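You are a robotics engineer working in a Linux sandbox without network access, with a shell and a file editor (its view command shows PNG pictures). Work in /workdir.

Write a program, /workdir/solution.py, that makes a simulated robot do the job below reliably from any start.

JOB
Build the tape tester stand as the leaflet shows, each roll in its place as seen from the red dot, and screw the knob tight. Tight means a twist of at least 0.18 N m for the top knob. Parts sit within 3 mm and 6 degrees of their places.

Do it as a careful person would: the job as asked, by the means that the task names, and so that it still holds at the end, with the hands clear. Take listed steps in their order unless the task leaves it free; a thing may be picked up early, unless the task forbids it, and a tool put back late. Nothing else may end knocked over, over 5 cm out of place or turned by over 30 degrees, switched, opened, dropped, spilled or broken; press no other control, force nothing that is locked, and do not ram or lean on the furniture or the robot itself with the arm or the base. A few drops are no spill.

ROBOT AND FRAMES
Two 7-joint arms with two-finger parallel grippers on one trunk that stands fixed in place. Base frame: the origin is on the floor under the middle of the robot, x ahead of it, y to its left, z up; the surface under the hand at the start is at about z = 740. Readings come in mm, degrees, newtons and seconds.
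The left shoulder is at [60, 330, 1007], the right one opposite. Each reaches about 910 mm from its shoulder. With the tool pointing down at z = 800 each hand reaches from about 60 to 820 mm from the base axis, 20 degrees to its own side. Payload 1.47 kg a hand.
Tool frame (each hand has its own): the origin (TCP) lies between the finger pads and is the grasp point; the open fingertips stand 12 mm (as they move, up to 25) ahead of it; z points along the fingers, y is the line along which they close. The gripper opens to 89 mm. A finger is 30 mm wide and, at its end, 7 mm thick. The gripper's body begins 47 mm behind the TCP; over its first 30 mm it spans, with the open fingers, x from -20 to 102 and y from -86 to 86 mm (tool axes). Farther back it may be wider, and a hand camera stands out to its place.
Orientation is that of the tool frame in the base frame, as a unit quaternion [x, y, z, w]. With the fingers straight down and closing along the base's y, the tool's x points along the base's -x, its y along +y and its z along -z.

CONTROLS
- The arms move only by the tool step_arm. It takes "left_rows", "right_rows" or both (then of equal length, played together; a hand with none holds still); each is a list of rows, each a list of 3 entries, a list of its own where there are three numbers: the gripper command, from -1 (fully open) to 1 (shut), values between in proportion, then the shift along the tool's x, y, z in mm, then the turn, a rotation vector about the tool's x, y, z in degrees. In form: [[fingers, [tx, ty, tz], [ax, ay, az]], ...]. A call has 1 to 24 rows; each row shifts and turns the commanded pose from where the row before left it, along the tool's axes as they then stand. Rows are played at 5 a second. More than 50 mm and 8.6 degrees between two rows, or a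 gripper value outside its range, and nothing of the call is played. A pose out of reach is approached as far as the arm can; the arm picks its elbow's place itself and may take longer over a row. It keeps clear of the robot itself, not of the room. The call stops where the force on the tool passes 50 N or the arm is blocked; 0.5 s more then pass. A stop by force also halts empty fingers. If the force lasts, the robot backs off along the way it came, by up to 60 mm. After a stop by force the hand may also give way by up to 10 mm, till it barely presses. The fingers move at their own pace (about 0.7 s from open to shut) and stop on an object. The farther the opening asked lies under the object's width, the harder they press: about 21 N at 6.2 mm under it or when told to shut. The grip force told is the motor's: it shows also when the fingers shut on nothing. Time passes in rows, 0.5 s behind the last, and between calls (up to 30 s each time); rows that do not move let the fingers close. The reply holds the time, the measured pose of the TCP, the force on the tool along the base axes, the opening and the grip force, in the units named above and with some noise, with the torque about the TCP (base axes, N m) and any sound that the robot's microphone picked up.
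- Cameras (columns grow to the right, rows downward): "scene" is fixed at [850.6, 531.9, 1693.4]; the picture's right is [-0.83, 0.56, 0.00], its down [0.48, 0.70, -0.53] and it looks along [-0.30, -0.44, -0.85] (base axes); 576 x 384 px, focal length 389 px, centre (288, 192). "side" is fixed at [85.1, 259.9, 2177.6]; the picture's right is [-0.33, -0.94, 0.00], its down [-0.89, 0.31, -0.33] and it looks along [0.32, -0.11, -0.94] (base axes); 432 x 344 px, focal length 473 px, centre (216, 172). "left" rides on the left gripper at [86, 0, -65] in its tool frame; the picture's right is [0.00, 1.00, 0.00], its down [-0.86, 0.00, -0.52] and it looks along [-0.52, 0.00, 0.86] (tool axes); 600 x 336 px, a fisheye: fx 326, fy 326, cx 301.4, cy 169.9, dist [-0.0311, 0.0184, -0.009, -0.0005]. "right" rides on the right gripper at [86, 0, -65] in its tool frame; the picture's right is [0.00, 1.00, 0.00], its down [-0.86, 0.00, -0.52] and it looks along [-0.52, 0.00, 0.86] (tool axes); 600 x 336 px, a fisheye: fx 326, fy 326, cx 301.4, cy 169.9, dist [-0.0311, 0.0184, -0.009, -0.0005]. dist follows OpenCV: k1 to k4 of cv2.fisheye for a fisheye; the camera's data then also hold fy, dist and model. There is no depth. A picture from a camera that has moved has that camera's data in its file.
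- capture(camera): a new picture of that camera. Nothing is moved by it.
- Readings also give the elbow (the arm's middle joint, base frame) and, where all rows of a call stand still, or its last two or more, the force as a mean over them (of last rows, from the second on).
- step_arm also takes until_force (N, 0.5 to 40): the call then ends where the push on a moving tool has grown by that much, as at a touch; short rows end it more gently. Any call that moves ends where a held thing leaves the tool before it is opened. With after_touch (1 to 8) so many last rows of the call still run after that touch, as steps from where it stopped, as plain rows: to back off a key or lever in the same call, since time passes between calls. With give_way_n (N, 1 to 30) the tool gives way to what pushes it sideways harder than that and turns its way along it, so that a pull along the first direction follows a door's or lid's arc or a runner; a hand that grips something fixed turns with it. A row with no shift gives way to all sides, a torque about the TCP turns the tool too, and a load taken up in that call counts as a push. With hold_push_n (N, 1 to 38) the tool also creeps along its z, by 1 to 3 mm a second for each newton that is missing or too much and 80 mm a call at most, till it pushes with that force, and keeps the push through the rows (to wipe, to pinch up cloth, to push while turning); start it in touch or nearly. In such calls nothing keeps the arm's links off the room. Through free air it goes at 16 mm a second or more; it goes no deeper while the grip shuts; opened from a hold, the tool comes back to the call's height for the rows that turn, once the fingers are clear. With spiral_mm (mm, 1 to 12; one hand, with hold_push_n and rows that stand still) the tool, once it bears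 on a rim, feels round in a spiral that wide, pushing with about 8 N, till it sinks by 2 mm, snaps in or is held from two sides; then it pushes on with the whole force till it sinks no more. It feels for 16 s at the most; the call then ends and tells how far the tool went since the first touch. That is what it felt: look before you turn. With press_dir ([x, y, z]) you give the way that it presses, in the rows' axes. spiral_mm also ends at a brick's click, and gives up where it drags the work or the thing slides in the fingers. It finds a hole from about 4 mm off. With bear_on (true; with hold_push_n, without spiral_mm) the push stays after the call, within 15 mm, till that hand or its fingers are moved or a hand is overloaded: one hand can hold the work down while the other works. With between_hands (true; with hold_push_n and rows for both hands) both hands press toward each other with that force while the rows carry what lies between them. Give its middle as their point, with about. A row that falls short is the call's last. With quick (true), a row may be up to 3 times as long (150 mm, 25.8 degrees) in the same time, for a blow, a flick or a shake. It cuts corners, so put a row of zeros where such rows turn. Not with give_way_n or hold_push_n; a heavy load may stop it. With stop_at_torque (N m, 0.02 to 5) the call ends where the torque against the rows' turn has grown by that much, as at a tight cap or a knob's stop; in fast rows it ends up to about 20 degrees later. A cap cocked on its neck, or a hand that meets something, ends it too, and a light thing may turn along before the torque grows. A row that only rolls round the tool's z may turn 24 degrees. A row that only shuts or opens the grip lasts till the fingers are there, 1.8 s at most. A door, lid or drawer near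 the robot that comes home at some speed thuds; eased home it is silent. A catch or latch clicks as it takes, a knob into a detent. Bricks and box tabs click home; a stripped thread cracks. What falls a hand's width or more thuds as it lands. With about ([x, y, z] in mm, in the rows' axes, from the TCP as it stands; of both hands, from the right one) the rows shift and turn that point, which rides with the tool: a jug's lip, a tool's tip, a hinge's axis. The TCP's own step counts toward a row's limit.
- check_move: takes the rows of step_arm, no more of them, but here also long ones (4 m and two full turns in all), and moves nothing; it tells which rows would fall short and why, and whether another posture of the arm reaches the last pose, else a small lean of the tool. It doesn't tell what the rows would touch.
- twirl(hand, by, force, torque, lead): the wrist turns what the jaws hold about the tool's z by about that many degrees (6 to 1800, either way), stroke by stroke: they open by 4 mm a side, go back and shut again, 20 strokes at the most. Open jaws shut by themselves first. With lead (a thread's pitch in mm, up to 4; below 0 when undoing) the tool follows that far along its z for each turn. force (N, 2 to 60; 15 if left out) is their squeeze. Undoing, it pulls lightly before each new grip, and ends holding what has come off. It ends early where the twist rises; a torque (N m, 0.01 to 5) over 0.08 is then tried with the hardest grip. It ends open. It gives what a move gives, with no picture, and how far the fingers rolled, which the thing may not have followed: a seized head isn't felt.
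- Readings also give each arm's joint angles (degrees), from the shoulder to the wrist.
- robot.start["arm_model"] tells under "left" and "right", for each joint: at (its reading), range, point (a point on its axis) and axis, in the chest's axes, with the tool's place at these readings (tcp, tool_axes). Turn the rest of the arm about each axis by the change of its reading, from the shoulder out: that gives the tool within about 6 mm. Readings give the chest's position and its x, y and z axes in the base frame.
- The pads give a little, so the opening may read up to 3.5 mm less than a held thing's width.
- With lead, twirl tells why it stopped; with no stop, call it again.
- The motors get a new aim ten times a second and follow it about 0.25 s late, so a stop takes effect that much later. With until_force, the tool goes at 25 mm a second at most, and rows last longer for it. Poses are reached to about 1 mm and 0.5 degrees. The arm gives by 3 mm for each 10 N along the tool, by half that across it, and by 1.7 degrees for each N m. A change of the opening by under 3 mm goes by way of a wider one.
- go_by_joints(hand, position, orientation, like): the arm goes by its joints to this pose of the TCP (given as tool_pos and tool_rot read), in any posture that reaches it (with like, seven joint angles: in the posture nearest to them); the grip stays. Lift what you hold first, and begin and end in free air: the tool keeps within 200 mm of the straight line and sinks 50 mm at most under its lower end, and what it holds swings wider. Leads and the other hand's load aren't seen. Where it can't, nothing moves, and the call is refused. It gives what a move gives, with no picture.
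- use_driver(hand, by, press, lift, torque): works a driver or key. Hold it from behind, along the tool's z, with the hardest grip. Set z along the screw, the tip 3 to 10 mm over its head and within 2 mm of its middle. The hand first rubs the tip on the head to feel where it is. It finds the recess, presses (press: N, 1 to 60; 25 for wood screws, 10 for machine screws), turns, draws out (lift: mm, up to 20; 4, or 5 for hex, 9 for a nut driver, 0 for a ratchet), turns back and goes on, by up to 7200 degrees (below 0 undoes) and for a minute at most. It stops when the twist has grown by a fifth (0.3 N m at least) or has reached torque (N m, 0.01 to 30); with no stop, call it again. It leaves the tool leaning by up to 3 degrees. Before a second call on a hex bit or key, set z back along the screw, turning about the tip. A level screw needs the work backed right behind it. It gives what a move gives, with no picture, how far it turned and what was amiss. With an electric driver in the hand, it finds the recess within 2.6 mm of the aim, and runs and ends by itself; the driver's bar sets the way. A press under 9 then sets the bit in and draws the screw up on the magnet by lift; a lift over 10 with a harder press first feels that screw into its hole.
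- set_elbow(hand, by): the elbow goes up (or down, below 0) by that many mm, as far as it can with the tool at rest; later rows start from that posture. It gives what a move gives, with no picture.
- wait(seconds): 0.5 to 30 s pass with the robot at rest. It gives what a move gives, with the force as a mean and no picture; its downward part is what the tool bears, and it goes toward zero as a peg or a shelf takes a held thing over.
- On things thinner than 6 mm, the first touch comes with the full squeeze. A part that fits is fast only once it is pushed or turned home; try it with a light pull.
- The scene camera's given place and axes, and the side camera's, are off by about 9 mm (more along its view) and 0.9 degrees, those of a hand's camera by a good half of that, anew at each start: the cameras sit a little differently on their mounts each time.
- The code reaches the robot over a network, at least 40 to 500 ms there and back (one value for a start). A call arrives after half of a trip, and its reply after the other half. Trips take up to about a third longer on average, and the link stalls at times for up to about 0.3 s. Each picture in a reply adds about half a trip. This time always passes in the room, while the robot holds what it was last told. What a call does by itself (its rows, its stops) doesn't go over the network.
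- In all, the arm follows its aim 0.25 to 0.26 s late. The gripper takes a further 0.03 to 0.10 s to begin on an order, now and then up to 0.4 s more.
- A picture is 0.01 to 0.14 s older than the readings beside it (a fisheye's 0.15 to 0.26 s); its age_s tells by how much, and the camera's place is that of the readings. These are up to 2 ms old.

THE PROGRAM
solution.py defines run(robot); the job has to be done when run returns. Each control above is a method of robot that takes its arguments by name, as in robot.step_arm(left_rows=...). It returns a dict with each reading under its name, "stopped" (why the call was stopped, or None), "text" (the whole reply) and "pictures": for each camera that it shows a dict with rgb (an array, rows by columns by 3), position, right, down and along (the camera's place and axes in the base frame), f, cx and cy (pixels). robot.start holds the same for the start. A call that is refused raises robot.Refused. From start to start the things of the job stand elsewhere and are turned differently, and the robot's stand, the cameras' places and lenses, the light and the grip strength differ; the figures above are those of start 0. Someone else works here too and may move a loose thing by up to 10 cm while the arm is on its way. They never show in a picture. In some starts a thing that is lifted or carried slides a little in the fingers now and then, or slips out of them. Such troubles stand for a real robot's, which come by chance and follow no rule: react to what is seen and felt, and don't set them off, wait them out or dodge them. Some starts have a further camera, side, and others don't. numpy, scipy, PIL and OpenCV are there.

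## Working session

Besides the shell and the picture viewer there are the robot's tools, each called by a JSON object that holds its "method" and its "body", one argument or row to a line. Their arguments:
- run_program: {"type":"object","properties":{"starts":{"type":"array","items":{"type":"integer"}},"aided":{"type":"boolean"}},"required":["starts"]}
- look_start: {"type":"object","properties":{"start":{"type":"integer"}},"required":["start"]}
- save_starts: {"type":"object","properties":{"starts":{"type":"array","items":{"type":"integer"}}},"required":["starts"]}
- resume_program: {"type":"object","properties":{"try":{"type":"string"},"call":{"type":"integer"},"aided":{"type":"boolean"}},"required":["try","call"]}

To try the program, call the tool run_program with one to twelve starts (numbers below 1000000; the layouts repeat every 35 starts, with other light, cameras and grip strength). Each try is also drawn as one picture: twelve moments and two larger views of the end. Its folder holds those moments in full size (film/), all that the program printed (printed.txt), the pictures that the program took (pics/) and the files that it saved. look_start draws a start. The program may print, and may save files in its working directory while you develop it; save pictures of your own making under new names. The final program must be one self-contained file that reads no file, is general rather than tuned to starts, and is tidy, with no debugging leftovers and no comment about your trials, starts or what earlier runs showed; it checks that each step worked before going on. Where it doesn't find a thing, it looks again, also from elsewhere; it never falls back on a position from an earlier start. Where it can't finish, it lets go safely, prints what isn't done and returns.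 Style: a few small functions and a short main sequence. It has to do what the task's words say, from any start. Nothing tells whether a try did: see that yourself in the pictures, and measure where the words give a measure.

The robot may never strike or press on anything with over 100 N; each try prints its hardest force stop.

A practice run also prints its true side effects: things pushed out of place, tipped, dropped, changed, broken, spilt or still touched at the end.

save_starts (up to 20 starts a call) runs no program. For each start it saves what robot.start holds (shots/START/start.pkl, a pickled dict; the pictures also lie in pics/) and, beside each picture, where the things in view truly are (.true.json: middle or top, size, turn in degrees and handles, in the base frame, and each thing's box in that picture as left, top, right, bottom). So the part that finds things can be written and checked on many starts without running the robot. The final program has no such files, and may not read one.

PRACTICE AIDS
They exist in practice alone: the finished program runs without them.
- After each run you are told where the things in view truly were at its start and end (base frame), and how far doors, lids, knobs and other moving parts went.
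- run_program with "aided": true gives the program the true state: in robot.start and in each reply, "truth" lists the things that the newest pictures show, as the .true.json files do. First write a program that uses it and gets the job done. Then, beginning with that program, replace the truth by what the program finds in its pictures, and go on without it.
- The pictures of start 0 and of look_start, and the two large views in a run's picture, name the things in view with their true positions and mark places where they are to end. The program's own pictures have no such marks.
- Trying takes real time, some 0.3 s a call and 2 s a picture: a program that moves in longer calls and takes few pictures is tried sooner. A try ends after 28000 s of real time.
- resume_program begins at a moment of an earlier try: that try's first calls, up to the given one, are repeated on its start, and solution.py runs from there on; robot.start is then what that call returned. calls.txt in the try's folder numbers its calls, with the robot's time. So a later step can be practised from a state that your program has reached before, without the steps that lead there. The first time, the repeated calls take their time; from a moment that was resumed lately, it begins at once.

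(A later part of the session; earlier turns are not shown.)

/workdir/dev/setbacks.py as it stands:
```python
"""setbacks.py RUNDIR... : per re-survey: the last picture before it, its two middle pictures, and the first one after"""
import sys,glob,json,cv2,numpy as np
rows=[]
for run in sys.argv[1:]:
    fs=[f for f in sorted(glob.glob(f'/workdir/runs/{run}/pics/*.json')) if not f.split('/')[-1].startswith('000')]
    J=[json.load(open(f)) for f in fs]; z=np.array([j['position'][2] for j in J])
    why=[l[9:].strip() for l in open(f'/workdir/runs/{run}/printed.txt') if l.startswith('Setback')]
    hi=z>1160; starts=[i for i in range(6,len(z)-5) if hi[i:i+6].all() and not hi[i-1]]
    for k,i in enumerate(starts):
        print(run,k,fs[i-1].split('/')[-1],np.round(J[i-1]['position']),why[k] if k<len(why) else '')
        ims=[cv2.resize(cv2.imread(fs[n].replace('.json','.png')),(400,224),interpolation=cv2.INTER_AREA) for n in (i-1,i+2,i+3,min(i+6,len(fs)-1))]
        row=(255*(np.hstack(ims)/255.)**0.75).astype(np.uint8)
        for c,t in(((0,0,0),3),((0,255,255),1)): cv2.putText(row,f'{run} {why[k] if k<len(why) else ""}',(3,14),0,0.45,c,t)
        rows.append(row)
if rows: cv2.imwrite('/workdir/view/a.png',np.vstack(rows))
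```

View /workdir/view/a.png

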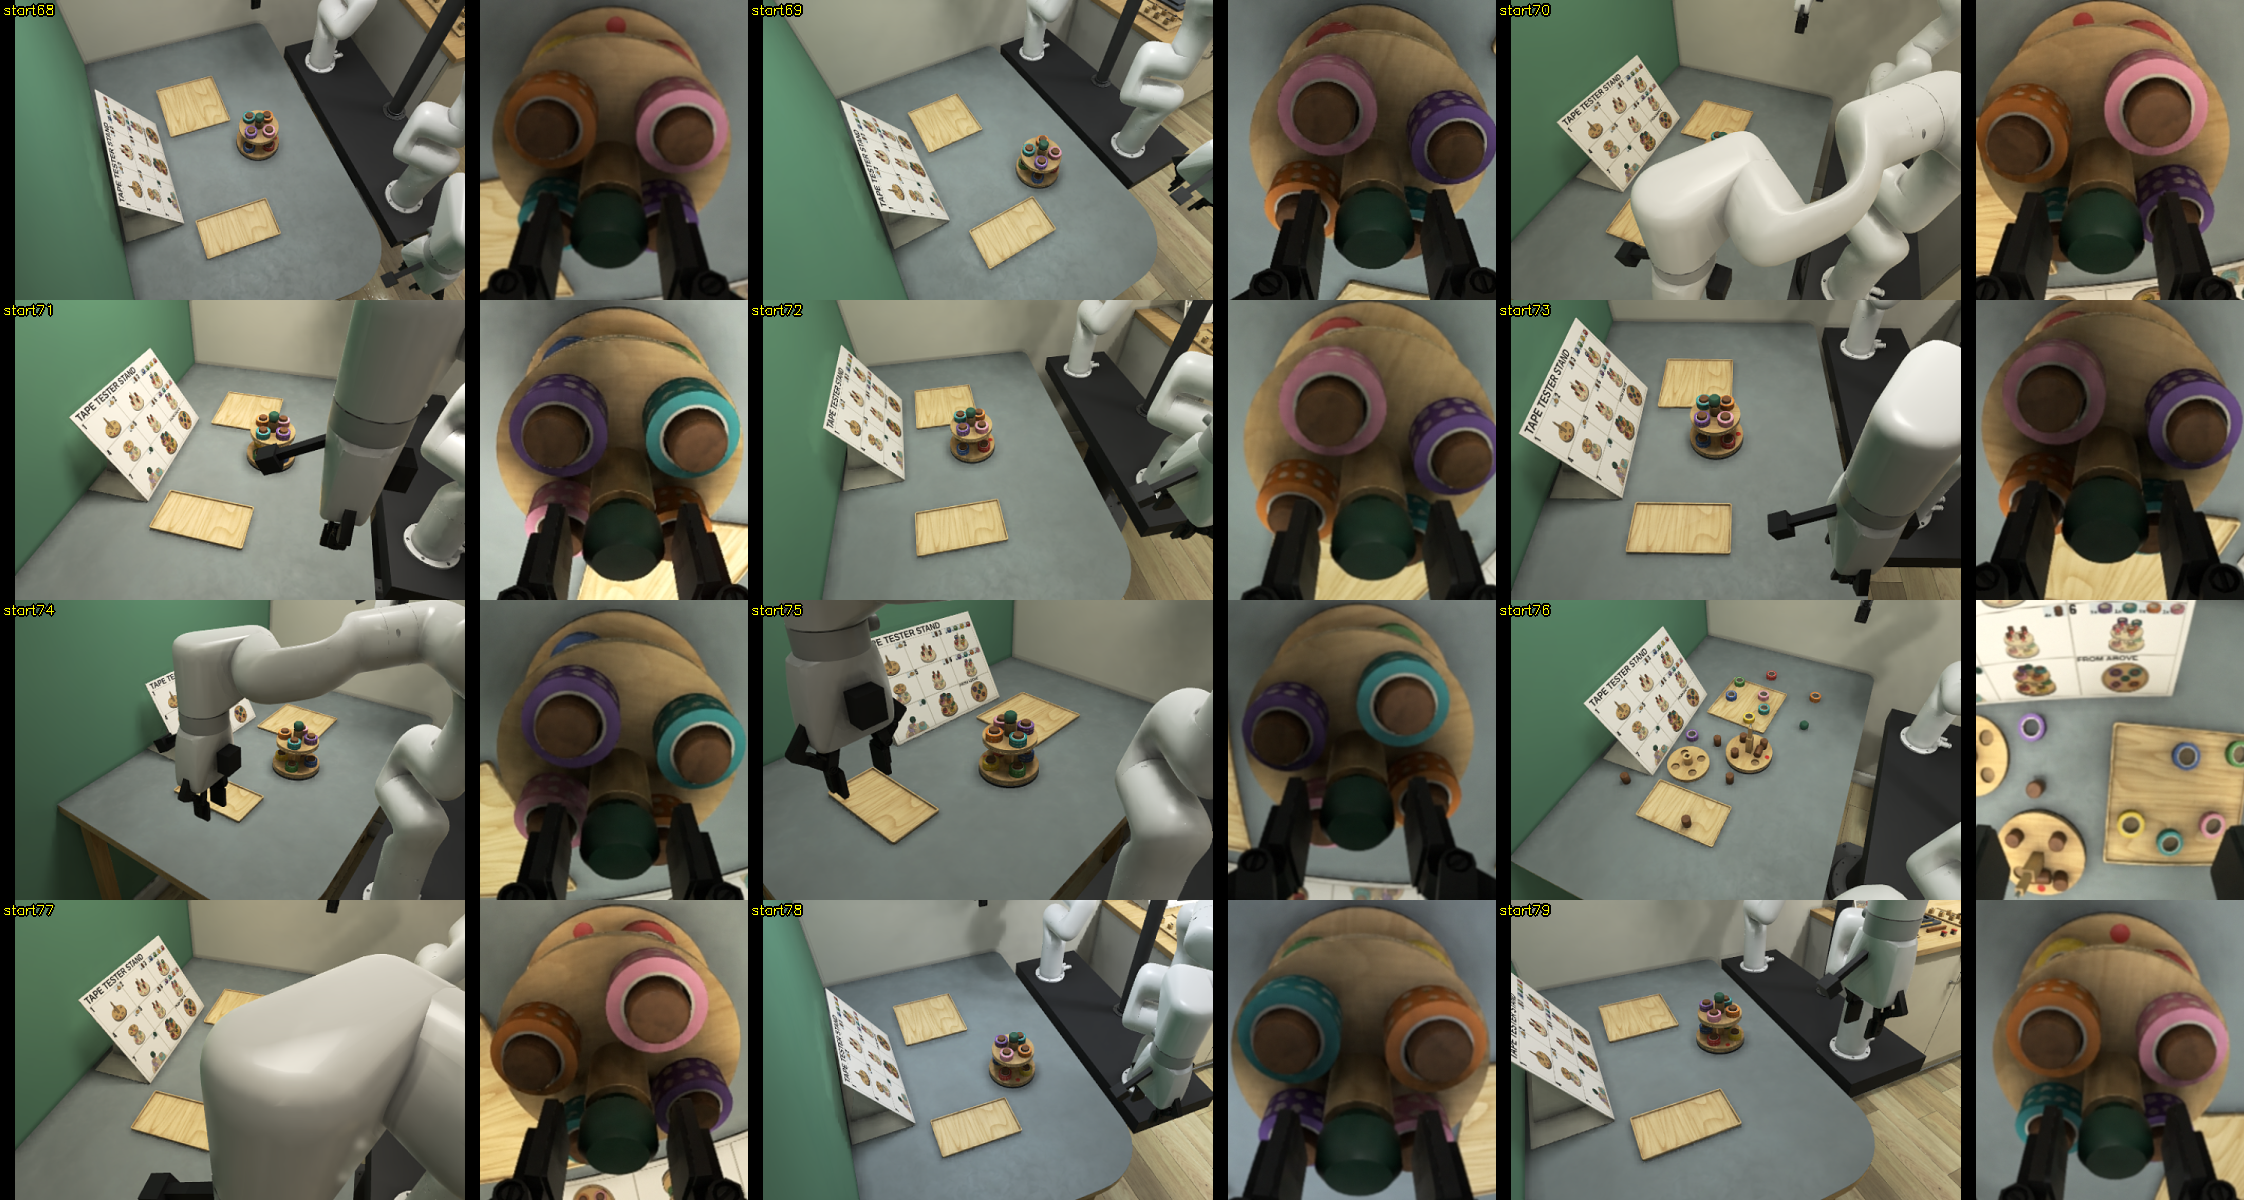

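```bash
cd /workdir && ls runs | tail -15; cat runs/040_start76/printed.txt; python dev/setbacks.py 040_start76; ls runs/040_start76 runs/040_start76/pics | head -120
```

```text
039_start61
039_start64
039_start67
040_start68
040_start69
040_start70
040_start71
040_start72
040_start73
040_start74
040_start75
040_start76
040_start77
040_start78
040_start79
Setback: the peg is not seen in its place.
Setback: the peg is not where it was.
Setback: no hand can get at the peg.
Setback: the peg is not where it was.
Setback: the peg has left the fingers.
Setback: the peg is not seen in its place.
Setback: no hand can get at the peg.
Setback: no hand can get at the peg.
Setback: no hand can get at the peg.
Setback: no hand can get at the peg.
Setback: no hand can get at the peg.
Setback: no hand can get at the peg.
Setback: no hand can get at the peg.
Setback: no hand can get at the peg.
Setback: no hand can get at the peg.
Not done: peg, yellow, green, blue, red, shelf, peg, peg, peg, peg, orange, teal, purple, pink, knob
040_start76 0 182_left.json [632. -36. 975.] the peg is not seen in its place.
040_start76 1 217_left.json [554. -27. 935.] the peg is not where it was.
040_start76 2 282_right.json [552. -16. 889.] no hand can get at the peg.
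040_start76 3 322_left.json [633.   2. 914.] the peg is not where it was.
040_start76 4 409_left.json [598.  16. 972.] the peg has left the fingers.
runs/040_start76:
calls.txt
film
film.png
pics
printed.txt
solution.py

runs/040_start76/pics:
000_left.json
000_left.png
000_right.json
000_right.png
000_scene.json
000_scene.png
000_side.json
000_side.png
005_left.json
005_left.png
007_right.json
007_right.png
012_left.json
012_left.png
014_right.json
014_right.png
019_left.json
019_left.png
021_right.json
021_right.png
030_right.json
030_right.png
035_right.json
035_right.png
041_right.json
041_right.png
047_right.json
047_right.png
054_right.json
054_right.png
062_left.json
062_left.png
066_left.json
066_left.png
073_left.json
073_left.png
080_left.json
080_left.png
086_left.json
086_left.png
094_left.json
094_left.png
098_left.json
098_left.png
105_left.json
105_left.png
111_left.json
111_left.png
119_left.json
119_left.png
132_right.json
132_right.png
136_right.json
136_right.png
144_right.json
144_right.png
149_right.json
149_right.png
155_right.json
155_right.png
165_left.json
165_left.png
169_left.json
169_left.png
177_left.json
177_left.png
182_left.json
182_left.png
192_left.json
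192_left.png
194_right.json
194_right.png
198_left.json
198_left.png
200_right.json
200_right.png
205_left.json
205_left.png
207_right.json
207_right.png
217_left.json
217_left.png
227_left.json
227_left.png
229_right.json
229_right.png
234_left.json
234_left.png
236_right.json
236_right.png
240_left.json
240_left.png
242_right.json
242_right.png
253_left.json
253_left.png
255_right.json
255_right.png
259_left.json
259_left.png
262_right.json
262_right.png
266_left.json
266_left.png
268_right.json
268_right.png
278_right.json
278_right.png
282_right.json
282_right.png
294_left.json
```

```bash
cd /workdir && wc -l src/*.py && sed -n 1,420p solution.py
```

```text
  112 src/10_head.py
  128 src/20_see.py
  173 src/30_fit.py
  314 src/40_world.py
  204 src/50_plan.py
  130 src/60_hand.py
  358 src/70_job.py
   52 src/80_run.py
   54 src/90_dev.py
 1525 total
"""Build the tape tester stand: pegs, rolls, shelf, pegs, rolls, knob.

Lengths are in mm and angles in degrees, in the base frame. A hand's pose is
[x, y, z, yaw, lean]: the TCP, the direction of the hand's camera side, and how
far the fingers point toward that side. The fingers always close level.
"""
from collections import defaultdict
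from contextlib import suppress
from dataclasses import dataclass, field, replace
from functools import partial
from itertools import product

import cv2
import numpy as np
from scipy.ndimage import gaussian_filter1d
from scipy.optimize import least_squares, linear_sum_assignment
from scipy.spatial.transform import Rotation

TABLE = 740.0
UP = np.array([0.0, 0.0, 1.0])
SIGN = {"left": 1, "right": -1}


class Trouble(Exception):
    """A step did not work out."""


class Refusal(Trouble):
    """The robot refused a call, and nothing moved."""


class Slip(Trouble):
    """A part has left the fingers."""


# ---------------------------------------------------------------- geometry

def wrap(angle):
    return (angle + 180.0) % 360.0 - 180.0


def heading(angle):
    a = np.radians(angle)
    return np.stack([np.cos(a), np.sin(a), np.zeros_like(a)], -1)


def bearing(v):
    return np.degrees(np.arctan2(v[..., 1], v[..., 0]))


def norm(v):
    return np.linalg.norm(v, axis=-1)


def unit(v):
    return v / (norm(v)[..., None] + 1e-9)


def dot(a, b):
    return (a * b).sum(-1)


def circle(centre, radius, count):
    return centre + radius * heading(np.arange(count) * 360.0 / count)


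def tool_axes(pose):
    """The tool's x, y and z as the columns of a matrix, for one pose or many."""
    side, lean = heading(pose[..., 3]), np.radians(pose[..., 4:5])
    x = side * np.cos(lean) + UP * np.sin(lean)
    z = side * np.sin(lean) - UP * np.cos(lean)
    return np.stack([x, np.cross(z, x), z], -1)


def shoulder(side):
    return np.array([60.0, 330.0 * SIGN[side], 1007.0])


def turn_of(side, pose):
    """The hand's yaw as counted from the direction of the arm."""
    return wrap(pose[..., 3] - bearing(pose[..., :3] - shoulder(side)))


def posture(side, pose):
    """Joint angles with the elbow straight up, and whether they are comfortable."""
    upper, fore = 297.7, 351.2
    axes = tool_axes(pose)
    x, z = axes[..., 0], axes[..., 2]
    flange = pose[..., :3] - 247.0 * z - shoulder(side)
    forearm = unit(flange * [1, 1, 0])
    stretched = (abs(turn_of(side, pose)) < 33) & (pose[..., 4] > 40) & (norm(flange) > 480)
    for _ in range(8):
        offset = np.where(stretched[..., None], flange, forearm)
        offset = unit(offset - dot(offset, z)[..., None] * z)
        wrist = flange - 76.0 * offset
        span, out = norm(wrist), norm(wrist[..., :2])
        rise = np.arctan2(wrist[..., 2], out)
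        bend = [np.arccos(np.clip((a * a + span ** 2 - b * b) / (2 * a * span), -1, 1))
                for a, b in ((upper, fore), (fore, upper))]
        pitch = rise - bend[1] - np.radians(12.75)
        level = unit(wrist * [1, 1, 0])
        forearm = level * np.cos(pitch)[..., None] + UP * np.sin(pitch)[..., None]
    across, hinge = np.cross(UP, level), np.cross(offset, z)
    j2 = 79.84 - np.degrees(rise + bend[0])
    j5 = np.degrees(np.arctan2(dot(hinge, np.cross(across, forearm)), dot(hinge, across)))
    j6 = np.degrees(np.arctan2(dot(forearm, offset), dot(forearm, z)))
    j7 = np.degrees(np.arctan2(dot(np.cross(x, offset), z), dot(x, offset)))
    s = SIGN[side]
    joints = np.stack([-s * bearing(wrist), j2, 0 * j2, 90 - j2 - np.degrees(pitch), s * j5, j6, s * j7], -1)
    elbow_y = upper * np.cos(rise + bend[0]) * level[..., 1]
    off_wall = (side == "left") | (elbow_y > np.minimum(-55, wrist[..., 1]))
    return joints, off_wall & (span < 640) & (out > 190) & (stretched | (abs(j5) < 80) & (j6 > 22)) & (abs(j7) < 166)


# ------------------------------------------------------------------ seeing

class View:
    """A hand camera's picture, with the camera's true mount and the table made neutral."""

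    def __init__(self, picture, tcp, mount, grey):
        self.picture, self.tcp = picture, tcp
        self.set_mount(mount)
        self.rgb = (picture["rgb"] / grey).astype(np.float32)
        self.hue, self.saturation, value = cv2.split(cv2.cvtColor(self.rgb, cv2.COLOR_RGB2HSV))
        self.wood = self.tint(27, 62, 0.1) & (self.rgb[..., 0] - self.rgb[..., 2] > 0.22)
        fingers = (value < 0.45) & (self.saturation < 0.35) & (np.arange(len(value))[:, None] > 205)
        self.clear = 1 - cv2.morphologyEx(fingers.astype(np.float32), cv2.MORPH_OPEN, np.ones((7, 7)))

    def set_mount(self, mount):
        """The mount is the lens's offset from the TCP and its small turn, both in the stated axes."""
        axes = stated_axes(self.picture)
        self.eye = self.tcp + mount[:3] @ axes
        self.axes = Rotation.from_rotvec(mount[3:], degrees=True).as_matrix().T @ axes

    def project(self, points):
        q = (points - self.eye) @ self.axes.T
        r = norm(q[..., :2]) + 1e-9
        angle = np.minimum(np.arctan2(r, q[..., 2]), 1.3)
        bent = angle * np.polyval([*self.picture["dist"][::-1], 1], angle * angle)
        return q[..., :2] * (self.picture["f"] * bent / r)[..., None] + [self.picture["cx"], self.picture["cy"]]

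    def read(self, image, pixels):
        pixels = pixels.astype(np.float32)
        return cv2.remap(image.astype(np.float32), pixels, None, cv2.INTER_LINEAR, borderValue=0)

    def hide(self, points):
        """Mark what lies behind a thing with these corners as out of sight."""
        cv2.fillConvexPoly(self.clear, cv2.convexHull(self.project(points).astype(np.int32)), 0)

    def tint(self, low, high, saturation):
        return (self.hue > low) & (self.hue < high) & (self.saturation > saturation)


def stated_axes(picture):
    return np.array([picture[k] for k in ("right", "down", "along")])


def table_grey(picture):
    rgb = picture["rgb"].reshape(-1, 3).astype(float)
    return np.median(rgb[(rgb.min(1) > 60) & (rgb[:, 2] > 0.8 * rgb.max(1))], 0)


CELL = 1.5
KNOB_TINT = (120, 175, 0.12)


def grid(low, high, height):
    x, y = np.meshgrid(np.arange(low[0], high[0], CELL), np.arange(low[1], high[1], CELL), indexing="ij")
    return np.stack([x, y, np.full_like(x, height)], -1).astype(np.float32)


def ring_mean(image, inner, outer):
    steps = np.arange(-int(outer / CELL) - 1, int(outer / CELL) + 2) * CELL
    r = np.hypot(steps[:, None], steps)
    kernel = np.clip((r - inner) / CELL + 0.5, 0, 1) * np.clip((outer - r) / CELL + 0.5, 0, 1)
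    return cv2.filter2D(image, -1, kernel / kernel.sum())


def signs_of_things(view, cells):
    """Per kind of thing: how much each table cell looks like its middle, and whether it is in sight."""
    low, middle, high = (view.project(cells + h * UP) for h in (6, 21, 36))
    wood = view.read(view.wood, middle)
    brown = [view.read(view.tint(10, 28, 0.25), level) for level in (low, middle, high)]
    green = view.read(view.tint(*KNOB_TINT), middle)
    colour = np.log(view.read(view.rgb, middle) + 0.12)
    core, tape, bore, around = (ring_mean(colour, *r) for r in ((13.7, 15.5), (17, 20), (0, 11), (26, 32)))
    blotchy = np.sqrt(abs(ring_mean(colour ** 2, 17, 20) - tape ** 2).sum(2))
    white = core.min(2) - np.maximum(tape.min(2), ring_mean(colour, 10, 12.5).min(2))
    paper = cv2.blur(np.log(view.read(view.rgb.min(2), low) + 0.12), (3, 3))
    clear = view.read(view.clear, middle)
    small, large = ring_mean(clear, 0, 24), ring_mean(clear, 55, 85)
    return {
        "foot": (ring_mean(wood, 64, 75) - ring_mean(wood, 82, 92), large),
        "shelf": (ring_mean(wood, 55, 65) - ring_mean(wood, 71, 77), large),
        "peg": (np.minimum(ring_mean(brown[0], 0, 8), ring_mean(brown[2], 0, 8)) - ring_mean(brown[1], 26, 32), small),
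        "knob": (ring_mean(green, 0, 14) - ring_mean(green, 24, 30), small),
        "roll": (2 * np.minimum(norm(tape - bore), norm(tape - around)) - 2 * blotchy + 2 * np.maximum(white, 0), small),
        "tray": (view.read(view.wood, low), small),
        "edge": (np.clip(cv2.filter2D(paper, -1, np.c_[[-1.0, 0, 0, 0, 0, 0, 1]]) / 0.3, 0, 1), small),
    }


def likeness(views, cells):
    """Blend the signs from all views, the steep ones counting most."""
    total, weights = defaultdict(float), defaultdict(lambda: 1e-3)
    for view in views:
        steep = unit(view.eye - cells)[..., 2] ** 6
        for kind, (score, seen) in signs_of_things(view, cells).items():
            weight = steep * np.clip(seen * 10 - 9, 0, 1)
            total[kind] += weight * score
            weights[kind] += weight
    return {kind: total[kind] / weights[kind] for kind in total}


def peaks(cells, score, least, apart):
    score, found = score.copy(), []
    while score.max() > least:
        found.append(cells.reshape(-1, 3)[score.argmax()].astype(float))
        score[norm(cells - found[-1]) < apart] = 0
    return found


def find_leaflet(cells, edge):
    """The middle of the leaflet's lower edge, and the way that it leans."""
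    best = (0, None, None)
    for yaw in np.arange(-15.0, 15.1, 1.0):
        half = 210 * heading(yaw + 90)[1::-1] / CELL
        kernel = cv2.line(np.zeros((81, 285)), *(np.round([142, 40] + s * half).astype(int) for s in (1, -1)), 1)
        match = cv2.filter2D(edge, -1, kernel / kernel.sum(), borderType=cv2.BORDER_CONSTANT) * (cells[..., 0] > 500)
        if match.max() > best[0]:
            best = match.max(), cells.reshape(-1, 3)[match.argmax()].astype(float), yaw
    return best


def find_trays(cells, wood):
    """The four corners of each tray."""
    solid = cv2.morphologyEx((wood > 0.5).astype(np.uint8), cv2.MORPH_OPEN, np.ones((11, 11)))
    patches = [p for p in cv2.findContours(solid, cv2.RETR_EXTERNAL, cv2.CHAIN_APPROX_SIMPLE)[0]
               if cv2.contourArea(p) * CELL ** 2 > 9000 and max(cv2.minAreaRect(p)[1]) * CELL < 400]
    return [cells[0, 0, :2] + CELL * cv2.boxPoints(cv2.minAreaRect(p))[:, ::-1] for p in patches]


# --------------------------------------------------------------- measuring
# A thing's place is [x, y, z, tilt about x, tilt about y, yaw] of the middle of its
# base. Its outline has a row for each edge point: the point, the outward direction,
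# the colour that grows outward (none: any change), the range of viewing slopes
# (outward over upward) from which it shows, and the direction of the edge.

ANY, DARK, PALE = (0, 0, 0), (0.2, 0.4, 0.4), (-0.3, -0.35, -0.35)
WOOD, BROWN, RED, GREEN = (-0.7, 0, 0.7), (-0.6, 0.7, 0.5), (-0.7, 0.7, 0), (0.9, -1.15, 0.25)
WHOLE, NEAR, FAR = (-np.inf, np.inf), (0.08, np.inf), (-np.inf, 0)


def edge(points, out, along, colour, slopes=WHOLE):
    return np.c_[points, out, np.tile([*colour, *slopes], (len(out), 1)), along]


def loop(height, radius, colour, slopes=WHOLE, centre=0.0):
    out = circle(0.0, 1.0, int(10 + 1.6 * radius))
    return edge(centre + height * UP + radius * out, out, np.cross(UP, out), colour, slopes)


def square(height, width, colour):
    out = np.repeat(circle(0.0, 1.0, 4), 6, 0)
    along = np.tile(np.linspace(-0.35, 0.35, 6), 4)[:, None] * np.cross(UP, out)
    return edge(height * UP + width * (out / 2 + along), out, np.cross(UP, out), colour)


def slot(tier, index):
    """The middle of a hole's mouth, in the frame of the foot (tier 0) or the shelf (tier 1)."""
    rho, height = ((50.8, 24.0), (43.75, 15.0))[tier]
    return rho * heading(45.0 + 90.0 * index) + height * UP


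def peg_outline(centre=0.0):
    return np.vstack([loop(36.5, 12.7, BROWN, FAR, centre), loop(38, 11.1, PALE, NEAR, centre)])


RIMS = loop(24, 77.9, WOOD), loop(15, 69.1, WOOD)
RED_DOT = loop(24, 7, RED, WHOLE, 64 * heading(0.0))
THREAD = loop(0, 3, DARK)
BOSS = np.vstack([loop(51, 14.6, ANY), square(51, 12.7, DARK)])


def deck_outline(tier, pegs=()):
    """The foot or the shelf, with the pegs that are on it."""
    edges = [RIMS[tier], (RED_DOT, BOSS)[tier]]
    for index in range(4):
        mouth = slot(tier, index)
        edges.append(peg_outline(mouth - 10 * UP) if index in pegs else loop(0, 13.4, DARK, WHOLE, mouth))
    return np.vstack(edges)


OUTLINES = {
    "foot": deck_outline(0),
    "shelf": deck_outline(1),
    "peg": peg_outline(),
    "roll": np.vstack([loop(20.2, 13.8, DARK), loop(20.2, 16.2, PALE), loop(20.2, 21.55, ANY), loop(0, 21.5, ANY, NEAR)]),
    "knob": np.vstack([loop(26.1, 12, ANY), loop(20, 15.8, ANY, (-0.6, 0)), loop(9.5, 15.5, ANY, (0.08, 0.6))]),
}


def attitude(place):
    tilt = Rotation.from_rotvec(place[..., 3:6] * [1, 1, 0], degrees=True)
    return (tilt * Rotation.from_rotvec(place[..., 5:6] * UP, degrees=True)).as_matrix()


def placed(points, place):
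    return points @ np.swapaxes(attitude(place), -1, -2) + place[..., None, :3]


def in_sight(view, outline, place):
    """The outline's rows that face the camera inside the picture, and their normals there."""
    points, out = placed(outline[:, :3], place), outline[:, 3:6] @ attitude(place).T
    pixels = view.project(points)
    tangent = view.project(points + outline[:, 11:] @ attitude(place).T) - pixels
    normals = unit(tangent[:, ::-1] * [1, -1])
    normals *= np.sign(dot(normals, view.project(points + out) - pixels))[:, None]
    slope = dot(out, view.eye - points) / ((view.eye - points) @ attitude(place)[:, 2])
    shown = (outline[:, 9] < slope) & (slope < outline[:, 10])
    shown &= ((pixels > 4) & (pixels < np.array(view.rgb.shape[1::-1]) - 5)).all(1)
    return outline[shown], normals[shown]


def contrast(change, outline):
    colour = outline[:, 6:9]
    return np.where(colour.any(1), dot(change, colour), 0.6 * norm(change))


def edges_near(view, outline, place, reach):
    """Look along the outline's normals for edges. Gives the distance to them as a function of the place."""
    outline, normals = in_sight(view, outline, place)
    pixels = view.project(placed(outline[:, :3], place))
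    steps = np.arange(-reach - 2, reach + 2.01, 0.25)
    rgb = view.read(view.rgb, pixels + steps[:, None, None] * normals)
    slope = contrast(4 * gaussian_filter1d(rgb, 2.5, axis=0, order=1), outline)[7:-7]
    best, each = slope[1:-1].argmax(0) + 1, np.arange(len(pixels))
    before, peak, after = (slope[best + k, each] for k in (-1, 0, 1))
    found = (peak >= np.maximum(before, after)) & (peak > 0.008 + 0.02 * rgb.mean((0, 2)))
    shift = steps[7 + best] + 0.125 * (before - after) / np.minimum(before - 2 * peak + after, -1e-9)
    points, normals, edges = outline[found, :3], normals[found], (pixels + shift[:, None] * normals)[found]
    return lambda at: dot(view.project(placed(points, at)) - edges, normals), len(outline)


def sharpness(view, outline, normals, points, width):
    """The mean contrast across the outline, for each set of its points."""
    pixels = view.project(points)
    outer, inner = (np.log(view.read(view.rgb, pixels + s * width * normals) + 0.12) for s in (1, -1))
    return np.clip(contrast(outer - inner, outline), -0.1, 0.35).mean(1)


def rough_fit(view, outline, guess, freedom):
    """Try many places round the guess and keep the one with the most contrast along the outline."""
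    outline, normals = in_sight(view, outline, guess)
    random, best = np.random.default_rng(0), guess
    for scale, width in ((1.0, 3.0), (0.4, 2.0), (0.15, 1.5)):
        places = best + scale * random.normal(size=(600, len(freedom))) @ freedom
        best = places[sharpness(view, outline, normals, placed(outline[:, :3], places), width).argmax()]
    return best


def fit(view, outline, guess, freedom):
    """The place that matches the picture, and the share of the outline that it finds there.

    Each row of freedom is a way in which the place may be off, by about that much."""
    if len(in_sight(view, outline, guess)[0]) < 12:
        return guess, 0.0
    place = rough_fit(view, outline, guess, freedom)
    amounts = np.linalg.lstsq(freedom.T, place - guess, rcond=None)[0]
    slack = np.clip(230 / norm(view.eye - guess[:3]), 1, 1.6)
    for reach in (3.0, 2.0, 1.5):
        if len(in_sight(view, outline, place)[0]) < 12:
            return guess, 0.0
        distance, count = edges_near(view, outline, place, reach * slack)
        amounts = least_squares(lambda u: np.r_[np.arcsinh(distance(guess + u @ freedom) / (0.4 * slack)), u], amounts,
                                loss="soft_l1").x
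        place = guess + amounts @ freedom
    return place, (abs(distance(place)) < 0.9 * slack).sum() / count


def freedom(sideways, up=0.0, tilt=0.0, yaw=0.0):
    spread = np.array([sideways, sideways, up, tilt, tilt, yaw])
    return np.diag(spread)[spread > 0]


def dot_side(views, places):
    """The direction of the red dot from the foot's middle."""
    redness = 0.0
    for view, place in zip(views, places):
        rgb = view.read(view.rgb, view.project(circle(place[:3] + 24 * UP, 64.0, 180)[None]))[0]
        redness += np.log((rgb[:, 0] + 0.1) / (rgb[:, 1] + 0.1))
    return 2.0 * gaussian_filter1d(redness, 2, mode="wrap").argmax()


def hole_phase(view, centre):
    """The shelf's yaw, from the four dark holes."""
    light = view.read(view.rgb[..., 0], view.project(circle(centre + 15 * UP, 43.75, 180)[None]))[0]
    return -np.degrees(np.angle(np.fft.rfft(light)[4])) / 4


def solve_mount(views, places, mount):
    """The camera's mount and the foot's place that agree best with all the views."""
    distances = [edges_near(view, OUTLINES["foot"], place, 1.5)[0] for view, place in zip(views, places)]

    def misfit(unknown):
        for view in views:
            view.set_mount(unknown[:6])
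        place = np.array([*unknown[6:8], TABLE, 0, 0, unknown[8]])
        return np.concatenate([distance(place) for distance in distances] + [(unknown[:6] - mount) / [20, 20, 20, 2, 2, 2]])

    start = least_squares(misfit, np.r_[mount, places[0][[0, 1, 5]]]).x
    best = least_squares(misfit, start, loss="cauchy", f_scale=0.3)
    return best.x[:6], np.array([*best.x[6:8], TABLE, 0, 0, best.x[8]]), np.median(abs(misfit(best.x)))


# --------------------------------------------------------------- the table

@dataclass(frozen=True)
class Kind:
    width: float      # where the fingers take it
```

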